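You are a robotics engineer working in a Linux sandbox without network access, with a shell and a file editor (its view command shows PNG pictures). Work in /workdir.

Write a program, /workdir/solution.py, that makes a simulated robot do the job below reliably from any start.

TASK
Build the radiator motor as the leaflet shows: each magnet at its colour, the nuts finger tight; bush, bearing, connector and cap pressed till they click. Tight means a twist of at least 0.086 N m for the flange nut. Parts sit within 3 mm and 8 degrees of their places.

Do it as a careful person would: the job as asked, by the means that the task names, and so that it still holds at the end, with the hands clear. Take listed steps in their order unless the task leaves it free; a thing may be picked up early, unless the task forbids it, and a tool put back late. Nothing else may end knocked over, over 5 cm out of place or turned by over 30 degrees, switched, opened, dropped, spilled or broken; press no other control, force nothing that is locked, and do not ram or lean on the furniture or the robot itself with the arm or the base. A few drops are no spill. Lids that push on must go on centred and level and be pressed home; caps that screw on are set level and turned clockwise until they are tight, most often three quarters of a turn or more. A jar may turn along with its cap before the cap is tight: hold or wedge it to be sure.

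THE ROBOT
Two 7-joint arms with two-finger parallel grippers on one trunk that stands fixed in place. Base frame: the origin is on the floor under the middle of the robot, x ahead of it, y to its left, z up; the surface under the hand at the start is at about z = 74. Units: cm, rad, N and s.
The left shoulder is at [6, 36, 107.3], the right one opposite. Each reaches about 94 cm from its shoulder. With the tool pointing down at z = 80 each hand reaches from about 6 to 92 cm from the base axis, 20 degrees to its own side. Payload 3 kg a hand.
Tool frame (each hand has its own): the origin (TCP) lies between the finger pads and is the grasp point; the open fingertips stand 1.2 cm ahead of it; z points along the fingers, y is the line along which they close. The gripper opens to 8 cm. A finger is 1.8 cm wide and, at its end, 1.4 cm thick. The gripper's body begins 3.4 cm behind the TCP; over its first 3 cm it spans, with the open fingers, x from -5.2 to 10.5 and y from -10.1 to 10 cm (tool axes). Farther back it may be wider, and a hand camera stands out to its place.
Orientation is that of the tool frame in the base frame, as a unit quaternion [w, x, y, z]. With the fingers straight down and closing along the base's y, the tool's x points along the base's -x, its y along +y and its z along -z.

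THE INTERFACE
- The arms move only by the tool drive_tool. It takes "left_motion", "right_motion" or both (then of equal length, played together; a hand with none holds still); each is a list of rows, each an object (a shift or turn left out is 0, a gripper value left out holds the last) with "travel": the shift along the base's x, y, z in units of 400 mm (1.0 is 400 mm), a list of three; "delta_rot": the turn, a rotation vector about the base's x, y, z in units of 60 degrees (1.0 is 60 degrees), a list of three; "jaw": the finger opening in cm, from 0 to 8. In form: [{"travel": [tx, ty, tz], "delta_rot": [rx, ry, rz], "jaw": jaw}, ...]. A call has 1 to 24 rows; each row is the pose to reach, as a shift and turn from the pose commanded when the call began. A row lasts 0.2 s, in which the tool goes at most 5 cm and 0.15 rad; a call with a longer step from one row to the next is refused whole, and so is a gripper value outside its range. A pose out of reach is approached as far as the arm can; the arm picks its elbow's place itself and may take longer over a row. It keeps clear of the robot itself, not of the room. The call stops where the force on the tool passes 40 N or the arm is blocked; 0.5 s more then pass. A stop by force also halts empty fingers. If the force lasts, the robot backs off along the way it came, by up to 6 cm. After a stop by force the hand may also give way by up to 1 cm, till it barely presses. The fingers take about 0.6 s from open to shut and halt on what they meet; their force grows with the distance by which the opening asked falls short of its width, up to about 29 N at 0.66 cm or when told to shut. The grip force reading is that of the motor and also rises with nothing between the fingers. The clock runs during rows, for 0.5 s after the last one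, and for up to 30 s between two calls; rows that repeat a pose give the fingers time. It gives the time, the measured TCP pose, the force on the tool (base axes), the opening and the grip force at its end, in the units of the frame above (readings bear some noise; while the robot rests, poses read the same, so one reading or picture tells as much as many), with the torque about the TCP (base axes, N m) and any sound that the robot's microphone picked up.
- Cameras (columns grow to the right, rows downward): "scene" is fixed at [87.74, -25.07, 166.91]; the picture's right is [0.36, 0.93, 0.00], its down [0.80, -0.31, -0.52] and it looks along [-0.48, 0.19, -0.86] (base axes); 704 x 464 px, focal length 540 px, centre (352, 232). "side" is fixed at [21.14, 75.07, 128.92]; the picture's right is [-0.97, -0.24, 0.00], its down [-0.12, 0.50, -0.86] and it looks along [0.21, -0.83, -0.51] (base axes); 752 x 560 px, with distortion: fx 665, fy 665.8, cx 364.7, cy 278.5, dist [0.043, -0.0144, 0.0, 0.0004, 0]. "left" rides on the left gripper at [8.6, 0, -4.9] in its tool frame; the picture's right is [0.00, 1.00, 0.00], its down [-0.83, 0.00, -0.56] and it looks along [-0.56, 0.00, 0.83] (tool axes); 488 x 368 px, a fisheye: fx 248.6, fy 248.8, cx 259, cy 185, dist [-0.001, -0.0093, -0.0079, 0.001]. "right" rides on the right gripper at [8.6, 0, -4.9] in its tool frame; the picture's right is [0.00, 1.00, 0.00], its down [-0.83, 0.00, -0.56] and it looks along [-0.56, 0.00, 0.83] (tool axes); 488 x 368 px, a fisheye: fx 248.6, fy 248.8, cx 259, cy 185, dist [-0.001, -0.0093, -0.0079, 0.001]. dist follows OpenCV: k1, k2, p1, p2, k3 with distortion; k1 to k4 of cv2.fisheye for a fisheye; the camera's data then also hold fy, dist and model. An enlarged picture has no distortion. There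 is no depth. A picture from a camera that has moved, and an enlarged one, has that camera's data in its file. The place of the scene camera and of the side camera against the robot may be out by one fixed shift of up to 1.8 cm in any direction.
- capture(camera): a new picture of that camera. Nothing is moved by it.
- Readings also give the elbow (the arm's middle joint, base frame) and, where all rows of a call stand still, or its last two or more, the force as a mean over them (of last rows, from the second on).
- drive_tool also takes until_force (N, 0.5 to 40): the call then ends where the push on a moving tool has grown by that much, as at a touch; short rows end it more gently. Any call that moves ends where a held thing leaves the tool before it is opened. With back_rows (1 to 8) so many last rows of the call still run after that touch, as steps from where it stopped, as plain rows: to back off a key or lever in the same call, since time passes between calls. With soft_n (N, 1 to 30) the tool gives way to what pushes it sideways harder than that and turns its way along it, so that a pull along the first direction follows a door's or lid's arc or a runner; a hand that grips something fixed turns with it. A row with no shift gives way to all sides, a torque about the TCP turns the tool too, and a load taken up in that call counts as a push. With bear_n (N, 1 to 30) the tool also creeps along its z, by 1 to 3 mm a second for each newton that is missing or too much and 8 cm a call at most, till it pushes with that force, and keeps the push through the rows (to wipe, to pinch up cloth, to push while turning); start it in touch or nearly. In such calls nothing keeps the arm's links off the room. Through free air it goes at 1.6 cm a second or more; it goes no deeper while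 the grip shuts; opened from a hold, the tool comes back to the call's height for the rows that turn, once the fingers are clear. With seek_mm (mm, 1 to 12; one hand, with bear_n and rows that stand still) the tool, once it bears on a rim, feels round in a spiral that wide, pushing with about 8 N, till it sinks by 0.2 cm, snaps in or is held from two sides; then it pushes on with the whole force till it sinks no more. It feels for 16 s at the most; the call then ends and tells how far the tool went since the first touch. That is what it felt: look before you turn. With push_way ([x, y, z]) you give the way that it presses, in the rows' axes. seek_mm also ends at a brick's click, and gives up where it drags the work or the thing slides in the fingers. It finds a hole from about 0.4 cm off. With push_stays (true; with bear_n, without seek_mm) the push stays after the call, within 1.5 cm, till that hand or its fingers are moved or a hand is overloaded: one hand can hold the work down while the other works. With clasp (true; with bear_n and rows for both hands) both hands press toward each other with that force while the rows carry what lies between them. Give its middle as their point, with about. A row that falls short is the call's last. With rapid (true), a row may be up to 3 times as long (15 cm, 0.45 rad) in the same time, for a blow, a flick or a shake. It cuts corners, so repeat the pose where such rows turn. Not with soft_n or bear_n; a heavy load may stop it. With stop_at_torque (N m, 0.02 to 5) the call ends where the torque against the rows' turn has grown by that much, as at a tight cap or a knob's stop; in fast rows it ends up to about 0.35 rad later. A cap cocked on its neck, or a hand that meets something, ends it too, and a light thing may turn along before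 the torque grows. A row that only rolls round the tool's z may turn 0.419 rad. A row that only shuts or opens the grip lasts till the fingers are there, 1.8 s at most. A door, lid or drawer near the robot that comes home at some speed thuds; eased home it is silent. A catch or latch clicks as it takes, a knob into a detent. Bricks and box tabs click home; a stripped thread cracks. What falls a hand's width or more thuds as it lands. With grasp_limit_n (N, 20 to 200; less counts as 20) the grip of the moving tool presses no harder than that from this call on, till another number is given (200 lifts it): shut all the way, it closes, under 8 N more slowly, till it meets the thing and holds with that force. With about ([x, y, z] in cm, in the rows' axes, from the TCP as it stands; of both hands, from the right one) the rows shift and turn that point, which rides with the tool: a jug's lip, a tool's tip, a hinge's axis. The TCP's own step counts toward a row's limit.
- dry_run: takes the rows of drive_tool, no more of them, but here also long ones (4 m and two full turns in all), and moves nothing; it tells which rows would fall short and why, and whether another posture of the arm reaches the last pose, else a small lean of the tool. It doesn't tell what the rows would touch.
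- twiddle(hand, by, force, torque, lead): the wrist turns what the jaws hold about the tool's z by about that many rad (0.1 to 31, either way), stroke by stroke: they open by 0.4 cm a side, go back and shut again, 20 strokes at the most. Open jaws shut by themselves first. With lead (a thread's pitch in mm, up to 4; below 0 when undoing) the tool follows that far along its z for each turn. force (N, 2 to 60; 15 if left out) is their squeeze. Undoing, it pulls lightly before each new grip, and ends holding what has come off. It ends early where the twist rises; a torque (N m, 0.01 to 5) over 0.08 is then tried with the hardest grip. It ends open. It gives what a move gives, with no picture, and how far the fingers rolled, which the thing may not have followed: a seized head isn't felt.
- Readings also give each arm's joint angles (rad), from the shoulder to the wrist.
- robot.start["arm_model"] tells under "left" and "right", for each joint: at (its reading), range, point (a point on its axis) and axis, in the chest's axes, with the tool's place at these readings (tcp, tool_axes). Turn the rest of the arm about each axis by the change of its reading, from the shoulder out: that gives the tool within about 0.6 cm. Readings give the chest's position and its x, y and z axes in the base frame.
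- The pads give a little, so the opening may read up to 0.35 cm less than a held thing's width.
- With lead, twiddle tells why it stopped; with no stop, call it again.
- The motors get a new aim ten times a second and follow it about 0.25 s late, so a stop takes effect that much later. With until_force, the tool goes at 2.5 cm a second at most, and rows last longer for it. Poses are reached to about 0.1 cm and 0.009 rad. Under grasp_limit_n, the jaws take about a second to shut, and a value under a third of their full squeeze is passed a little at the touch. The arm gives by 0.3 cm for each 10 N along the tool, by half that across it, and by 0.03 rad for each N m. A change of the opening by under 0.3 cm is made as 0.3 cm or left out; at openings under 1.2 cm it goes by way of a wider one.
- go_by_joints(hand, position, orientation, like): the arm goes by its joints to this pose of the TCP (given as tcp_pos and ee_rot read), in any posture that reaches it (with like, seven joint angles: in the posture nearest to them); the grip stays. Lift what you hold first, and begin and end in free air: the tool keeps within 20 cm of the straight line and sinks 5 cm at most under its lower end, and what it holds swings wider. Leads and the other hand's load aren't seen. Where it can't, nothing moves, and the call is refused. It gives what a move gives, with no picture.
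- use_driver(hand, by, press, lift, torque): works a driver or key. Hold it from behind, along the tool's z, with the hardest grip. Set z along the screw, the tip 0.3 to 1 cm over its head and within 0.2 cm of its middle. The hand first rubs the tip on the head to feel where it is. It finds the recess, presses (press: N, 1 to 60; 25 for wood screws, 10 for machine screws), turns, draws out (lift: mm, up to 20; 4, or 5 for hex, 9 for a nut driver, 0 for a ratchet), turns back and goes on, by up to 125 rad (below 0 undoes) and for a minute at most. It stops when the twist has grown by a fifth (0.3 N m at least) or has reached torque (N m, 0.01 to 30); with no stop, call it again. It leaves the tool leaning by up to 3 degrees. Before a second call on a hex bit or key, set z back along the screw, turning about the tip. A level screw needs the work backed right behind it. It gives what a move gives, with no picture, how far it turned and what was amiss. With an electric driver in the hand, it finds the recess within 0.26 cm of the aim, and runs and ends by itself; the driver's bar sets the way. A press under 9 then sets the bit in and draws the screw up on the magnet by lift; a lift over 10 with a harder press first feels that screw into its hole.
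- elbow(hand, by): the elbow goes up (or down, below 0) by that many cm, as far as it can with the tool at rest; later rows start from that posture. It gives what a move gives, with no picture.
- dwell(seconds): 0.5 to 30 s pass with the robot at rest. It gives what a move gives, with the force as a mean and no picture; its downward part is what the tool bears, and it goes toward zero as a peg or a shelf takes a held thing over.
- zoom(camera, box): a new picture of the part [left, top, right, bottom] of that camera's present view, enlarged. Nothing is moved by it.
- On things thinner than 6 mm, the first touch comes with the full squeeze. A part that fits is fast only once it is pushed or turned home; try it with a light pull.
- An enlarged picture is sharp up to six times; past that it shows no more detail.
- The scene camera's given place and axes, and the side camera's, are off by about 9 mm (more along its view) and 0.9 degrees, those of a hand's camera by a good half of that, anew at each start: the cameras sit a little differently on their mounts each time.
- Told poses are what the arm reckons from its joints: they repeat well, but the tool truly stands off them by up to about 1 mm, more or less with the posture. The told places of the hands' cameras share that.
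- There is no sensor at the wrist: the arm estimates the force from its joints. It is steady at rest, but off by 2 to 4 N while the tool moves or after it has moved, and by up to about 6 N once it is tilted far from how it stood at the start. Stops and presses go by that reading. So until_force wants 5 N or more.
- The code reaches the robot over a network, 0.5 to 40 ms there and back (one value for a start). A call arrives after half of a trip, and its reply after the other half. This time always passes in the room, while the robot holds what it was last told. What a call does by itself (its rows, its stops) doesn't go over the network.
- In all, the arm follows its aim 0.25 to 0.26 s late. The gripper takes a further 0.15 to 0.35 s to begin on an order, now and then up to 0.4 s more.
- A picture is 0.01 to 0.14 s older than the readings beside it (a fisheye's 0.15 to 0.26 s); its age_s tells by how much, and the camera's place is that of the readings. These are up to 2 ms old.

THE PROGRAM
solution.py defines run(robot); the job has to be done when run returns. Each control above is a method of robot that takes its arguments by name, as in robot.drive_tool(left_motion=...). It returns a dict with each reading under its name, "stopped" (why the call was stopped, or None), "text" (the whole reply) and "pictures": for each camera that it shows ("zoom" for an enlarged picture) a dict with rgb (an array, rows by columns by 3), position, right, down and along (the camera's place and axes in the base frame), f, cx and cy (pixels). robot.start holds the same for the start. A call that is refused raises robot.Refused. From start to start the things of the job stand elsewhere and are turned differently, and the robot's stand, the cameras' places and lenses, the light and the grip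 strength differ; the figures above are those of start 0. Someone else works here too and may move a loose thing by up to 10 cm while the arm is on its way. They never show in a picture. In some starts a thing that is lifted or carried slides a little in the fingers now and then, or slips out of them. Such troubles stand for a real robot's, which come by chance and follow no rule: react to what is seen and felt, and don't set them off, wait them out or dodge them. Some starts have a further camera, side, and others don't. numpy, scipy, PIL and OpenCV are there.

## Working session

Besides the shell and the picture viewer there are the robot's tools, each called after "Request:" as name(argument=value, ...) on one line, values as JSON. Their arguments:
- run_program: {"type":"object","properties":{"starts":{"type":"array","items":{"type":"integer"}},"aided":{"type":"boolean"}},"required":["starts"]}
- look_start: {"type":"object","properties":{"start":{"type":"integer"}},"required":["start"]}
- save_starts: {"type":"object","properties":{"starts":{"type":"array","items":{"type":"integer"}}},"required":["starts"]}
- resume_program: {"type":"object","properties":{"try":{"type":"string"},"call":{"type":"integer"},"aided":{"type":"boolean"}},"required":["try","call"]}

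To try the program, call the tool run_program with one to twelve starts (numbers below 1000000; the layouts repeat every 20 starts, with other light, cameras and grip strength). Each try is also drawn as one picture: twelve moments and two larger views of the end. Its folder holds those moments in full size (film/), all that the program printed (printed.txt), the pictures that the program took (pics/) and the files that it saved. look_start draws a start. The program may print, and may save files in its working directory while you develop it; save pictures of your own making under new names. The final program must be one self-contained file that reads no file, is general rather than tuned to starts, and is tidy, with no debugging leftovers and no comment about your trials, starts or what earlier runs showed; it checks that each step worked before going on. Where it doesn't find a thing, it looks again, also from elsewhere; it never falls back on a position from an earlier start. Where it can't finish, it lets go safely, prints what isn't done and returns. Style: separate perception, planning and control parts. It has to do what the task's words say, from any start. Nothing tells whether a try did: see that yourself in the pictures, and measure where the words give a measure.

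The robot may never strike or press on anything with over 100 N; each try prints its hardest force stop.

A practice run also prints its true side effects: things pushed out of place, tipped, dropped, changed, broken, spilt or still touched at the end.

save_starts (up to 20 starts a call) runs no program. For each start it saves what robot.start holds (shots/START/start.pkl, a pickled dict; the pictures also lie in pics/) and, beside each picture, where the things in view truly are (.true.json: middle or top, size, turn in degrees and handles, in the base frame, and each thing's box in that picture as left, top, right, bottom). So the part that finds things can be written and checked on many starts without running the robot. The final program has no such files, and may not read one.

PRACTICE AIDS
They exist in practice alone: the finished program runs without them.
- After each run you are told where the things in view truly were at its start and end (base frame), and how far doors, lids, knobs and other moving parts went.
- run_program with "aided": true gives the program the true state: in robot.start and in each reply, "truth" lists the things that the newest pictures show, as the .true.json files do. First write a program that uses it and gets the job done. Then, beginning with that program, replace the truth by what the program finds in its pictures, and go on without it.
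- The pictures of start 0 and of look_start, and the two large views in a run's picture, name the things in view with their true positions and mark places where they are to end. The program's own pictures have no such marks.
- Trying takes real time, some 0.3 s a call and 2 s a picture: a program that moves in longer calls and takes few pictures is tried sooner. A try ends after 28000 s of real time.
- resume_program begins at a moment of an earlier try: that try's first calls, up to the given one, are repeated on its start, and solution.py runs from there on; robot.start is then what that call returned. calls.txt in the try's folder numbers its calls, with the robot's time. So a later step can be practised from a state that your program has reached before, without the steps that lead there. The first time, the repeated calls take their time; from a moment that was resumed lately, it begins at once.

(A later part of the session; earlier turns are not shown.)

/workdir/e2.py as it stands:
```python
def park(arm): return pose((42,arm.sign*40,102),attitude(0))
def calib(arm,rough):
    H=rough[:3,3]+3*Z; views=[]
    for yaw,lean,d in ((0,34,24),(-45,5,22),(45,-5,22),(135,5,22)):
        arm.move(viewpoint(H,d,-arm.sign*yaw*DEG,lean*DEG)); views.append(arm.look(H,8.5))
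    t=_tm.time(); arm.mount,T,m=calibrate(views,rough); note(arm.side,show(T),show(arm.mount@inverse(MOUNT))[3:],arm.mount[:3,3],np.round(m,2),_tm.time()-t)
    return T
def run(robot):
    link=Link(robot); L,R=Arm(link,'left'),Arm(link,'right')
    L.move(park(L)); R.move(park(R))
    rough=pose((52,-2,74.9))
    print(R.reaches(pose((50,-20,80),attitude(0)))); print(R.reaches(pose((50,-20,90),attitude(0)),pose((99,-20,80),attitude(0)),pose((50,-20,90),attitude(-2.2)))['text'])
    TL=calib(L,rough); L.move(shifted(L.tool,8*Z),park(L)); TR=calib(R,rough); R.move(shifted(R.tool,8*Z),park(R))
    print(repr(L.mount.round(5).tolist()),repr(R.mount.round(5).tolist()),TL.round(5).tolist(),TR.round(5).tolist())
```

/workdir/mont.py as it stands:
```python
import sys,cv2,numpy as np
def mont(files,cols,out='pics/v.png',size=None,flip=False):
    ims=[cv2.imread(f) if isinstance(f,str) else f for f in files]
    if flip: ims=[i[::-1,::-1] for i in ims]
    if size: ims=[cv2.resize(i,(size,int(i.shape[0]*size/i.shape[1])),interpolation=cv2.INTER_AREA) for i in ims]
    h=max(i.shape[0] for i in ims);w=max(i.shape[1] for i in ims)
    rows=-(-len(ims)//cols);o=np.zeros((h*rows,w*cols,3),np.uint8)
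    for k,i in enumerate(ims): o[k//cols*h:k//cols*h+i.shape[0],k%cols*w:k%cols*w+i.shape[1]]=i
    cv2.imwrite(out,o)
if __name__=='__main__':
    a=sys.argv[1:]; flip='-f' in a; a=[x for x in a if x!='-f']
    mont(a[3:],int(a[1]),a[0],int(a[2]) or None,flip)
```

```bash
cd /workdir && ls && wc -l src/*.py dbg.py dev.py e2.py
```

```text
T007.pkl
base.py
cal0.pkl
cal1.pkl
dbg.py
dev.py
e1.py
e2.py
mont.py
mosaic.py
pics
runs
shots
solution.py
src
start0
t1.py
truth.py
  256 src/a_geometry.py
   90 src/b_shapes.py
  207 src/c_fit.py
   34 src/d_find.py
   42 src/e_plan.py
  129 src/g_arm.py
   27 dbg.py
   90 dev.py
   14 e2.py
  889 total
```

```bash
cd /workdir && cat src/a_geometry.py src/b_shapes.py
```

```text
"""Builds the radiator motor of the leaflet with two arms and their hand cameras.

Units are cm, rad, N and s; poses are 4x4 matrices. The file has five parts:
geometry, shapes, perception, planning and control.
"""
import itertools

import cv2
import numpy as np
from scipy import ndimage
from scipy.optimize import least_squares
from scipy.spatial.transform import Rotation

# =============================================================================
# Geometry
# =============================================================================

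X, Y, Z = np.eye(3)
DEG = np.pi / 180


def vec(*values):
    return np.array(values, float)


def unit(v):
    return np.asarray(v, float) / (np.linalg.norm(v, axis=-1, keepdims=True) + 1e-12)


def turn(rotvec):
    return cv2.Rodrigues(np.asarray(rotvec, float))[0]


def turn_of(R):
    return Rotation.from_matrix(R).as_rotvec()


def pose(position=(0, 0, 0), R=None):
    T = np.eye(4)
    T[:3, 3] = position
    if R is not None:
        T[:3, :3] = R
    return T


def spin(angle, axis=Z):
    return pose(R=turn(angle * axis))


def inverse(T):
    return pose(-T[:3, :3].T @ T[:3, 3], T[:3, :3].T)


def apply(T, points):
    return np.asarray(points, float) @ T[:3, :3].T + T[:3, 3]


def shifted(T, shift):
    return pose(T[:3, 3] + shift, T[:3, :3])


def nudged(T, x):
    """T shifted by x[:3] and turned about its own origin by x[3:], in the outer axes."""
    return pose(T[:3, 3] + x[:3], turn(x[3:6]) @ T[:3, :3])


def angle_between(a, b):
    return float(np.arccos(np.clip(unit(a) @ unit(b), -1, 1)))


def turn_between(a, b):
    """The shortest rotation that takes direction a to direction b."""
    axis = np.cross(a, b)
    if np.linalg.norm(axis) < 1e-9:
        axis = np.cross(a, X if abs(unit(a)[0]) < 0.9 else Y)
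    return turn(unit(axis) * angle_between(a, b))


def heading(v):
    return float(np.arctan2(v[1], v[0]))


def bearing(angle):
    return vec(np.cos(angle), np.sin(angle), 0)


def wrap(angle, period=2 * np.pi):
    return (angle + period / 2) % period - period / 2


def flat_distance(a, b):
    return float(np.hypot(a[0] - b[0], a[1] - b[1]))


class Solid:
    """A convex body between planes, optionally cut down to an annulus about a vertical axis."""

    def __init__(self, normals, offsets, centre=None, radii=None):
        self.normals, self.offsets = np.array(normals, float), np.array(offsets, float)
        self.centre, self.radii = centre, radii
        self.curves = []
        self.walls = []

    def hides(self, points, eye, slack=0.012):
        """Which of the points have this body between them and the eye."""
        rays = eye - points
        room = self.offsets - slack - points @ self.normals.T
        rate = rays @ self.normals.T
        rate = np.where(np.abs(rate) < 1e-9, 1e-9, rate)
        cross = room / rate
        enter = np.maximum(np.where(rate < 0, cross, 0).max(1), 0)
        leave = np.minimum(np.where(rate > 0, cross, 1).min(1), 1)
        hit = enter < leave
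        if self.radii is None or not hit.any():
            return hit
        start, step = points[:, :2] - self.centre, rays[:, :2]
        nearest = -(start * step).sum(1) / ((step * step).sum(1) + 1e-12)

        def radius(t):
            return np.linalg.norm(start + step * t[:, None], axis=1)

        least = radius(np.minimum(np.maximum(nearest, enter), leave))
        most = np.maximum(radius(enter), radius(leave))
        return hit & (least < self.radii[1] - slack) & (most > self.radii[0] + slack)

    def contains(self, points, margin=0.0):
        inside = (points @ self.normals.T <= self.offsets + margin).all(1)
        if self.radii is not None:
            r = np.linalg.norm(points[:, :2] - self.centre, axis=1)
            inside &= (r <= self.radii[1] + margin) & (r >= self.radii[0] - margin)
        return inside


def segment(a, b):
    a, b = np.array(a, float), np.array(b, float)
    return np.linalg.norm(b - a), lambda s: a + s[:, None] * (b - a)


def arc(radius, z, centre=(0, 0), span=(0, 2 * np.pi)):
    def curve(s):
        a = span[0] + s * (span[1] - span[0])
        return np.stack([centre[0] + radius * np.cos(a), centre[1] + radius * np.sin(a), 0 * a + z], 1)

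    return radius * (span[1] - span[0]), curve


def ring(inner, outer, low, high, centre=(0, 0), span=None):
    """A tube along z (a rod if inner is 0), or the sector of it within span."""
    normals, offsets = [Z, -Z], [high, -low]
    centre = np.array(centre, float)
    if span:
        normals += [bearing(span[0] - np.pi / 2), bearing(span[1] + np.pi / 2)]
        offsets += [n[:2] @ centre for n in normals[2:]]
    solid = Solid(normals, offsets, centre, (inner if inner else -1.0, outer))
    reach = span or (0, 2 * np.pi)
    solid.curves = [arc(r, z, centre, reach) for r in (inner, outer) if r for z in (low, high)]
    solid.walls = [(outer, low, high, reach)]
    for a in span or ():
        corners = [vec(*centre, z) + r * bearing(a)
                   for r, z in ((inner, low), (outer, low), (outer, high), (inner, high))]
        solid.curves += [segment(corners[i - 1], corners[i]) for i in range(4)]
    return solid


def prism(outline, low, high):
    """An upright body over a convex outline given counter-clockwise."""
    corners = [vec(x, y, 0) for x, y in outline]
    sides = list(zip(corners, corners[1:] + corners[:1]))
    normals = [unit(np.cross(b - a, Z)) for a, b in sides]
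    solid = Solid(normals + [Z, -Z], [n @ a for n, (a, _) in zip(normals, sides)] + [high, -low])
    for a, b in sides:
        solid.curves += [segment(a + low * Z, b + low * Z), segment(a + high * Z, b + high * Z),
                         segment(a + low * Z, a + high * Z)]
    return solid


def block(xs, ys, zs, angle=0.0):
    outline = [(xs[0], ys[0], 0), (xs[1], ys[0], 0), (xs[1], ys[1], 0), (xs[0], ys[1], 0)]
    return prism(apply(spin(angle), outline)[:, :2], *zs)


def plain(solid):
    """The same body, as one that only hides things and shows no edge of its own."""
    solid.curves, solid.walls = [], []
    return solid


class Body:
    """A union of solids."""

    def __init__(self, solids):
        self.solids = solids

    def hides(self, points, eye):
        return np.any([solid.hides(points, eye) for solid in self.solids], axis=0)

    def contains(self, points, margin=0.0):
        return np.any([solid.contains(points, margin) for solid in self.solids], axis=0)


class Shape(Body):
    """Solids and painted lines, with the edges sampled for fitting to pictures."""

    def __init__(self, solids, lines=(), spacing=0.1):
        super().__init__(solids)
        self.spacing = spacing
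        points, tangents = [], []
        for owner, curves in [(s, s.curves) for s in solids] + [(None, lines)]:
            for length, curve in curves:
                count = max(1, int(length / spacing + 0.37))
                s = (np.arange(count) + 0.5) / count
                p = curve(s)
                free = np.ones(count, bool)
                for other in solids:
                    if owner is not None and other is not owner:
                        free &= ~other.contains(p, 0.004)
                points.append(p[free])
                tangents.append(unit(curve(s + 1e-3) - curve(s - 1e-3))[free])
        self.points, self.tangents = np.concatenate(points), np.concatenate(tangents)
        self.middle = (self.points.min(0) + self.points.max(0)) / 2
        self.radius = float(np.linalg.norm(self.points - self.middle, axis=1).max())

    def edges(self, eye):
        """All edge points and their directions, with the outlines of round walls seen from the eye."""
        points, tangents = [self.points], [self.tangents]
        for solid in self.solids:
            for radius, low, high, span in solid.walls:
                away = eye[:2] - solid.centre
                count = int((high - low) / self.spacing + 0.37)
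                if np.linalg.norm(away) <= radius or not count:
                    continue
                for side in (-1, 1):
                    a = heading(away) + side * np.arccos(radius / np.linalg.norm(away))
                    if (a - span[0]) % (2 * np.pi) <= span[1] - span[0]:
                        z = low + (high - low) * (np.arange(count) + 0.5) / count
                        points.append(vec(*solid.centre, 0) + radius * bearing(a) + z[:, None] * Z)
                        tangents.append(np.tile(Z, (count, 1)))
        return np.concatenate(points), np.concatenate(tangents)


class Group:
    """Shapes at fixed poses that are fitted or avoided as one."""

    def __init__(self, members):
        self.members = list(members)
        self.points = np.concatenate([apply(T, shape.points) for shape, T in self.members])
        self.middle = (self.points.min(0) + self.points.max(0)) / 2

    def hides(self, points, eye):
        return np.any([shape.hides(apply(inverse(T), points), apply(inverse(T), eye))
                       for shape, T in self.members], axis=0)

    def edges(self, eye):
        edges = [(shape.edges(apply(inverse(T), eye)), T) for shape, T in self.members]
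        return (np.concatenate([apply(T, points) for (points, _), T in edges]),
                np.concatenate([tangents @ T[:3, :3].T for (_, tangents), T in edges]))


# =============================================================================
# Shapes: the parts, with z up and the origin under their middle as they are built in
# =============================================================================

STUD_ANGLES = [a * DEG for a in (140, -50, -140, 50)]
STUD_RADIUS = 5.97
STUDS = [STUD_RADIUS * bearing(a) for a in STUD_ANGLES]
QUARTERS = [k * np.pi / 2 for k in range(4)]
FLOOR, LEDGE, RIM, STUD_TOP = 0.3, 1.2, 4.39, 7.14
MAGNET_CENTRE = 4.45
TIP = 1.2


def bevelled(inner, outer, height, inner_bevel, outer_bevel):
    bevel = max(inner_bevel, outer_bevel)
    return [ring(inner, outer, 0, height - bevel),
            ring(inner and inner + inner_bevel, outer - outer_bevel, height - bevel, height)]


def housing_shape():
    solids = [ring(4.83, 5.09, 0.28, RIM), ring(1.11, 1.375, FLOOR, 0.8), ring(4.17, 4.84, FLOOR, LEDGE),
              plain(ring(0, 4.85, 0, FLOOR))]
    for a, stud in zip(STUD_ANGLES, STUDS):
        solids += [ring(0, 0.294, RIM, STUD_TOP - 0.04, stud[:2]),
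                   ring(0, 0.79, RIM - 0.33, RIM - 0.01, stud[:2], (a - np.pi / 2, a + np.pi / 2)),
                   plain(block((5, STUD_RADIUS + 0.01), (-0.79, 0.79), (RIM - 0.33, RIM - 0.01), a))]
    for a in QUARTERS:
        solids.append(plain(block((4.2, 4.8), (-0.45, 0.45), (LEDGE, 3.9), a + np.pi / 4)))
    for side in (1, -1):
        solids += [ring(0, 0.88, 0.2, 0.27, (0, side * 6.2)), ring(0, 0.27, 0.27, 0.85, (0, side * 6.2)),
                   plain(block((5, 6.2), (-0.88, 0.88), (0, 0.27), side * np.pi / 2))]
    marks = [segment(4.83 * bearing(a + d) + (RIM + 0.01) * Z, 5.09 * bearing(a + d) + (RIM + 0.01) * Z)
             for a in QUARTERS for d in (-0.246, 0.246)]
    return Shape(solids, marks, 0.14)


def plate_shape():
    solids = [ring(4.7, 5.04, 0, 1.59), ring(1.78, 4.71, 0, 0.29), block((-7.24, -5.27), (-1.29, 1.29), (0, 1.19))]
    for a, stud in zip(STUD_ANGLES, STUDS):
        solids += [ring(0.335, 0.735, 0, 1.59, stud[:2]), plain(block((4.9, 5.4), (-0.35, 0.35), (0, 1.59), a))]
    for a in QUARTERS:
        solids += [block((1.84, 3.82), (0.59, 0.72), (0.29, 0.8), a),
                   block((1.84, 3.82), (-0.72, -0.59), (0.29, 0.8), a),
                   block((3.7, 3.82), (-0.59, 0.59), (0.29, 0.8), a)]
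    mouth = [(-7.09, -1.14, 1.19), (-5.42, -1.14, 1.19), (-5.42, 1.14, 1.19), (-7.09, 1.14, 1.19)]
    return Shape(solids, [segment(mouth[i - 1], mouth[i]) for i in range(4)], 0.14)


def shield_shape():
    solids = [ring(0.875, 5.05, 0.17, 0.25), ring(0.875, 1.61, 0.25, 1.57), plain(ring(0.9, 5.0, 0, 0.2))]
    for a, stud in zip(STUD_ANGLES, STUDS):
        solids += [ring(0.335, 0.82, 0.17, 0.25, stud[:2]), plain(block((4.9, 5.5), (-0.55, 0.55), (0, 0.25), a))]
    return Shape(solids, spacing=0.14)


def armature_shape():
    return Shape([ring(0, 3.97, 1.45, 3.43), plain(ring(0, 2.0, 3.43, 3.95)), plain(ring(0, 0.5, 0, 1.45)),
                  ring(0, 1.365, 4.0, 5.38), ring(0, 1.3, 5.38, 5.43),
                  ring(0, 0.497, 5.43, 6.91), ring(0, 0.42, 6.91, 7.0)], spacing=0.1)


def nut_shape():
    corners = [(0.7 * bearing(k * np.pi / 3))[:2] for k in range(6)]
    return Shape([prism(corners, 0.11, 0.89), ring(0, 0.78, 0, 0.11)], [arc(0.33, 0.89), arc(0.33, 0)], 0.05)


SHAPES = {
    "housing": housing_shape(),
    "plate": plate_shape(),
    "shield": shield_shape(),
    "armature": armature_shape(),
    "nut": nut_shape(),
    "magnet": Shape([ring(4.2, 4.71, 0, 2.88, (-MAGNET_CENTRE, 0), (-0.62, 0.62))]),
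    "brush": Shape([block((-1.01, 1.01), (-0.44, 0.44), (0, 1.04)), ring(0, 0.195, 1.04, 1.1)], spacing=0.05),
    "connector": Shape([block((-0.7, 0.7), (-0.975, 0.975), (0, 2.55))], spacing=0.07),
    "bush": Shape(bevelled(0.51, 0.995, 1.0, 0.13, 0.07), spacing=0.06),
    "spacer": Shape(bevelled(0.52, 0.85, 0.6, 0.06, 0.04), spacing=0.05),
    "bearing": Shape(bevelled(0.51, 1.295, 0.8, 0.05, 0.06), [arc(0.72, 0.8), arc(1.06, 0.8)], 0.08),
    "cap": Shape(bevelled(0, 2.0, 0.95, 0, 0.06), spacing=0.08),
}


def fingers(opening):
    """The two fingers in the tool frame."""
    gap = opening / 2
    return Body([block((-0.9, 0.9), ys, zs) for side in (1, -1)
                 for ys, zs in ((sorted((side * gap, side * (gap + 1.4))), (-0.55, 1.12)),
                                (sorted((side * (gap + 0.7), side * (gap + 2.6))), (-3.4, -0.55)))])
```

```bash
cd /workdir && cat src/c_fit.py src/d_find.py src/e_plan.py
```

```text
# =============================================================================
# Perception: pictures and the fitting of shapes to their edges
# =============================================================================

CAMERA_LEAN = np.arctan2(0.5626, 0.8267)
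MOUNT = pose((8.6, 0, -4.9), turn(-CAMERA_LEAN * Y) @ turn(np.pi / 2 * Z))


def told_camera(picture):
    axes = np.stack([picture["right"], picture["down"], picture["along"]], 1)
    return pose(picture["position"], Rotation.from_matrix(axes).as_matrix())


class View:
    """An enlarged picture of a hand camera, with the pose of the tool that carried it."""

    def __init__(self, picture, mount, opening, bias=(0, 0, 0)):
        self.rgb = np.asarray(picture["rgb"], np.float32)
        self.f, self.centre = picture["f"], vec(picture["cx"], picture["cy"]) - 0.5
        self.size = vec(*self.rgb.shape[1::-1])
        self.tool = shifted(told_camera(picture) @ inverse(MOUNT), bias)
        self.opening = opening
        self.set_mount(mount)
        self._slopes = None

    def set_mount(self, mount):
        self.camera = self.tool @ mount
        self.eye = self.camera[:3, 3]

    def pixels(self, local):
        return local[..., :2] / np.maximum(local[..., 2:], 1e-3) * self.f + self.centre

    def project(self, points):
        return self.pixels(apply(inverse(self.camera), points))

    def ray(self, pixels):
        xy = (np.asarray(pixels, float) - self.centre) / self.f
        return unit(np.concatenate([xy, np.ones_like(xy[..., :1])], -1) @ self.camera[:3, :3].T)

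    def on_level(self, pixels, z):
        rays = self.ray(pixels)
        return self.eye + rays * (z - self.eye[2]) / rays[..., 2:]

    def scale(self, point):
        """Pixels per cm at a point."""
        return self.f / max(apply(inverse(self.camera), point)[2], 1.0)

    def within(self, pixels, border=2):
        return ((pixels >= border) & (pixels <= self.size - 1 - border)).all(-1)

    def colours(self, points):
        return sample(self.rgb, self.project(points)[None])[0]

    @property
    def slopes(self):
        """Colour gradients along columns and rows, relative to the local brightness."""
        if self._slopes is None:
            smooth = cv2.GaussianBlur(self.rgb, (0, 0), 1.0)
            level = cv2.GaussianBlur(smooth.mean(2), (0, 0), 5)[..., None] + 30
            self._slopes = [cv2.Sobel(smooth, -1, dx, 1 - dx) / (8 * level) for dx in (1, 0)]
        return self._slopes


def sample(image, pixels):
    pixels = pixels.astype(np.float32)
    return cv2.remap(image, pixels[..., 0], pixels[..., 1], cv2.INTER_LINEAR)


def edge_strength(gx, gy, nx, ny):
    across = np.linalg.norm(gx * nx + gy * ny, axis=-1)
    along = np.linalg.norm(gy * nx - gx * ny, axis=-1)
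    return across, np.maximum(across - 1.5 * along, 0)


def saturated(strength):
    return strength ** 2 / (strength ** 2 + 0.022 ** 2)


def visible_edges(shape, T, view, others=()):
    """Edge points of the shape that the view shows: in shape axes, as pixels, and their pixel normals."""
    points, tangents = shape.edges(apply(inverse(T), view.eye))
    relative = inverse(view.camera) @ T
    local = apply(relative, points)
    pixels = view.pixels(local)
    step = view.pixels(local + 0.01 * tangents @ relative[:3, :3].T) - pixels
    length = np.linalg.norm(step, axis=1) * local[:, 2] / (0.01 * view.f)
    keep = np.flatnonzero(view.within(pixels, 3) & (local[:, 2] > 1) & (length > 0.3))
    for other, place in [(shape, T), (fingers(view.opening), view.tool), *others]:
        if len(keep):
            back = inverse(place)
            keep = keep[~other.hides(apply(back @ T, points[keep]), apply(back, view.eye))]
    return points[keep], pixels[keep], unit(step[keep][:, ::-1] * (1, -1))


def edge_candidates(view, pixels, normals, reach):
    """Offsets and strengths of the picture's edges on the normal through each pixel."""
    steps = np.arange(-reach - 1, reach + 2)
    where = pixels[:, None] + steps[None, :, None] * normals[:, None]
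    gx, gy = (sample(g, where) for g in view.slopes)
    across, clean = edge_strength(gx, gy, normals[:, None, :1], normals[:, None, 1:])
    before, at, after = across[:, :-2], across[:, 1:-1], across[:, 2:]
    strength = np.where((at > before) & (at >= after), saturated(clean[:, 1:-1]), 0)
    offsets = steps[1:-1] + np.clip(0.5 * (after - before) / (2 * at - before - after + 1e-9), -0.5, 0.5)
    best = np.argsort(-strength * np.exp(-0.5 * (offsets / reach) ** 2), axis=1)[:, :5]
    return np.take_along_axis(offsets, best, 1), np.take_along_axis(strength, best, 1)


def align(views, shape, place, x, spread, slack, others=(), mounted=None):
    """Moves parameters x until the shape at place(x) lies on the edges of all views.

    spread says how far each parameter is expected to be from zero and slack how far (cm) the
    edges may be off to begin with; mounted(x), if given, is the camera mount to fit as well.
    """
    x = np.array(x, float)
    prior = np.diag(1 / np.square(spread))

    def relative(view, x):
        return inverse(view.tool @ mounted(x) if mounted else view.camera) @ place(x)

    for stage in (slack, max(slack / 3, 0.03), 0.02):
        rates, offsets, strengths, scales = [], [], [], []
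        for view in views:
            if mounted:
                view.set_mount(mounted(x))
            T = place(x)
            points, pixels, normals = visible_edges(shape, T, view, others)
            if not len(points):
                continue
            scale = view.scale(apply(T, shape.middle))
            found = edge_candidates(view, pixels, normals, int(max(4, 2 * stage * scale)))
            moved = [view.pixels(apply(relative(view, x + 1e-4 * e), points)) for e in np.eye(len(x))]
            rates.append(np.stack([((m - pixels) * normals).sum(1) for m in moved], 1) / 1e-4)
            offsets.append(found[0])
            strengths.append(found[1])
            scales.append(np.full(len(points), scale))
        if not rates:
            break
        rates, offsets, strengths, scales = map(np.concatenate, (rates, offsets, strengths, scales))
        step = np.zeros(len(x))
        for width in np.geomspace(stage, stage / 3, 8):
            sigma = np.maximum(width * scales, 0.9)
            gap = offsets - (rates @ step)[:, None]
            weight = strengths * np.exp(-0.5 * (gap / sigma[:, None]) ** 2)
            total = weight.sum(1)
            aim = (weight * offsets).sum(1) / (total + 1e-9)
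            weighted = rates * (total / (total + 0.2) / (2 * sigma) ** 2)[:, None]
            step = np.linalg.solve(weighted.T @ rates + prior, weighted.T @ aim - prior @ x)
        x += step
    return x


def edge_match(views, shape, T, others=()):
    """The share of the shape's visible edges that the views confirm."""
    hits = [np.zeros(5)]
    for view in views:
        points, pixels, normals = visible_edges(shape, T, view, others)
        if len(points):
            sigma = max(1.0, 0.022 * view.scale(apply(T, shape.middle)))
            offsets, strengths = edge_candidates(view, pixels, normals, int(3 * sigma) + 1)
            hits.append((strengths * np.exp(-0.5 * (offsets / sigma) ** 2)).max(1))
    return float(np.concatenate(hits).mean())


def fit(views, shape, T, shift=(1, 1, 1), twist=(0.3, 0.3, 0.3), slack=0.15, others=(), axes=None):
    """Refines pose T; shift and twist give the expected error along and about the axes."""
    axes = np.eye(3) if axes is None else axes
    centre = pose(shape.middle)
    spread = np.r_[shift, twist].astype(float)
    free = np.flatnonzero(spread)

    def place(x):
        full = np.zeros(6)
        full[free] = x
        return nudged(T @ centre, np.r_[axes @ full[:3], axes @ full[3:]]) @ inverse(centre)

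    found = place(align(views, shape, place, np.zeros(len(free)), spread[free], slack, others))
    return found, edge_match(views, shape, found, others)


def search(view, shape, guesses, reach, others=(), keep=3, grain=0.05):
    """Slides each guessed pose level by up to reach; returns the best (score, pose) pairs."""
    shrink = max(1.0, grain * view.scale(apply(guesses[0], shape.middle)))
    size = tuple(int(round(s / shrink)) for s in view.size)
    factor = view.size / size
    radius = int(reach * view.scale(apply(guesses[0], shape.middle)) / shrink) + 1
    maps = []
    for a in np.arange(8) * np.pi / 8:
        strength = saturated(edge_strength(*view.slopes, np.float32(np.cos(a)), np.float32(np.sin(a)))[1])
        strength = cv2.dilate(strength, np.ones((2 * int(shrink / 2) + 1,) * 2, np.uint8))
        small = cv2.GaussianBlur(cv2.resize(strength, size, interpolation=cv2.INTER_AREA), (0, 0), 0.7)
        maps.append(np.pad(small - 0.7 * cv2.blur(small, (13, 13)), radius + 1))
    windows = np.lib.stride_tricks.sliding_window_view(np.stack(maps), (2 * radius + 1,) * 2, (1, 2))
    found = []
    for T in guesses:
        _, pixels, normals = visible_edges(shape, T, view, others)
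        if len(pixels) < 8:
            continue
        pick = slice(None, None, len(pixels) // 260 + 1)
        cells = np.round((pixels[pick] + 0.5) / factor - 0.5).astype(int) + 1
        bins = np.round(np.arctan2(normals[pick, 1], normals[pick, 0]) / (np.pi / 8)).astype(int) % 8
        scores = windows[bins, cells[:, 1], cells[:, 0]].mean(0)
        row, column = np.unravel_index(scores.argmax(), scores.shape)
        middle = apply(T, shape.middle)
        target = view.on_level(view.project(middle) + (vec(column, row) - radius) * factor, middle[2])
        found.append((float(scores.max()), shifted(T, target - middle)))
    return sorted(found, key=lambda pair: -pair[0])[:keep]


# =============================================================================
# Perception: calibration and finding things
# =============================================================================

def calibrate(views, rough):
    """The camera's true mount and the housing's pose, from views of the housing from several sides."""
    shape = SHAPES["housing"]
    marks = np.array([p + z * Z for p in STUDS for z in (0, STUD_TOP)])
    seen = []
    for view in views:
        start = search(view, shape, [rough @ spin(a * DEG) for a in (-2, 0, 2)], 2.0, keep=1)[0][1]
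        T, match = fit([view], shape, start, twist=(0.02, 0.02, 0.05), slack=0.25)
        if match > 0.4:
            seen.append((view, view.project(apply(T, marks))))
    spread = np.r_[1, 1, 1, 0.02, 0.02, 0.02, 3, 3, 3, 0.003, 0.003, 0.1]

    def mounted(x):
        return nudged(MOUNT, x[:6])

    def place(x):
        return nudged(rough, x[6:])

    def misfit(x):
        gaps = [view.pixels(apply(inverse(view.tool @ mounted(x)) @ place(x), marks)) - pixels
                for view, pixels in seen]
        return np.r_[np.ravel(gaps), x / spread]

    x = least_squares(misfit, np.zeros(12), loss="soft_l1", x_scale=spread).x
    x = align(views, shape, place, x, spread, 0.1, mounted=mounted)
    for view in views:
        view.set_mount(mounted(x))
    return mounted(x), place(x), [edge_match([view], shape, place(x)) for view in views]


# =============================================================================
# Planning: tool attitudes, paths, clearance and grasps
# =============================================================================

DOWN = np.diag([-1.0, 1.0, -1.0])
SHOULDER = vec(6, 36, 107.3)


def attitude(yaw, lean=0.0, roll=0.0):
    """The tool pointing down, turned by yaw; a positive lean lifts the camera's side."""
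    return turn(yaw * Z) @ turn(lean * Y) @ turn(roll * X) @ DOWN


def easy_yaw(position, sign):
    """The yaw at which the last joint of the left (sign 1) or right (-1) arm is at mid range."""
    return heading(position - SHOULDER * (1, sign, 1)) - sign * 45 * DEG


def wrist_angles(T, sign):
    """Yaw, lean and roll of a tool pose, with the yaw unwound as the last joint has it."""
    yaw, lean, roll = Rotation.from_matrix(T[:3, :3] @ DOWN).as_euler("ZYX")
    middle = easy_yaw(T[:3, 3], sign)
    return vec(middle + wrap(yaw - middle), lean, roll)


def straight_line(start, target, sign, step, turn_step=0.13, ease=True):
    a, b = wrist_angles(start, sign), wrist_angles(target, sign)
    shift = (target - start)[:3, 3]
    count = int(np.ceil(max(np.linalg.norm(shift) / step, np.linalg.norm(b - a) / turn_step, 1)))
    shares = list(np.arange(1, count + 1) / count)
    if ease and np.linalg.norm(shift) / count > 1:
        shares = [0.4 / count] + shares[:-1] + [1 - 0.35 / count, 1]
    return [pose(start[:3, 3] + s * shift, attitude(*(a + s * (b - a)))) for s in shares]


def viewpoint(point, distance, yaw, lean, dip=0.0):
    """The tool pose whose camera sees the point from that distance, dip above the picture's middle."""
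    R = attitude(yaw, lean)
    sight = R @ turn(-(CAMERA_LEAN - dip) * Y) @ Z
    return pose(point - distance * sight - R @ MOUNT[:3, 3], R)
```

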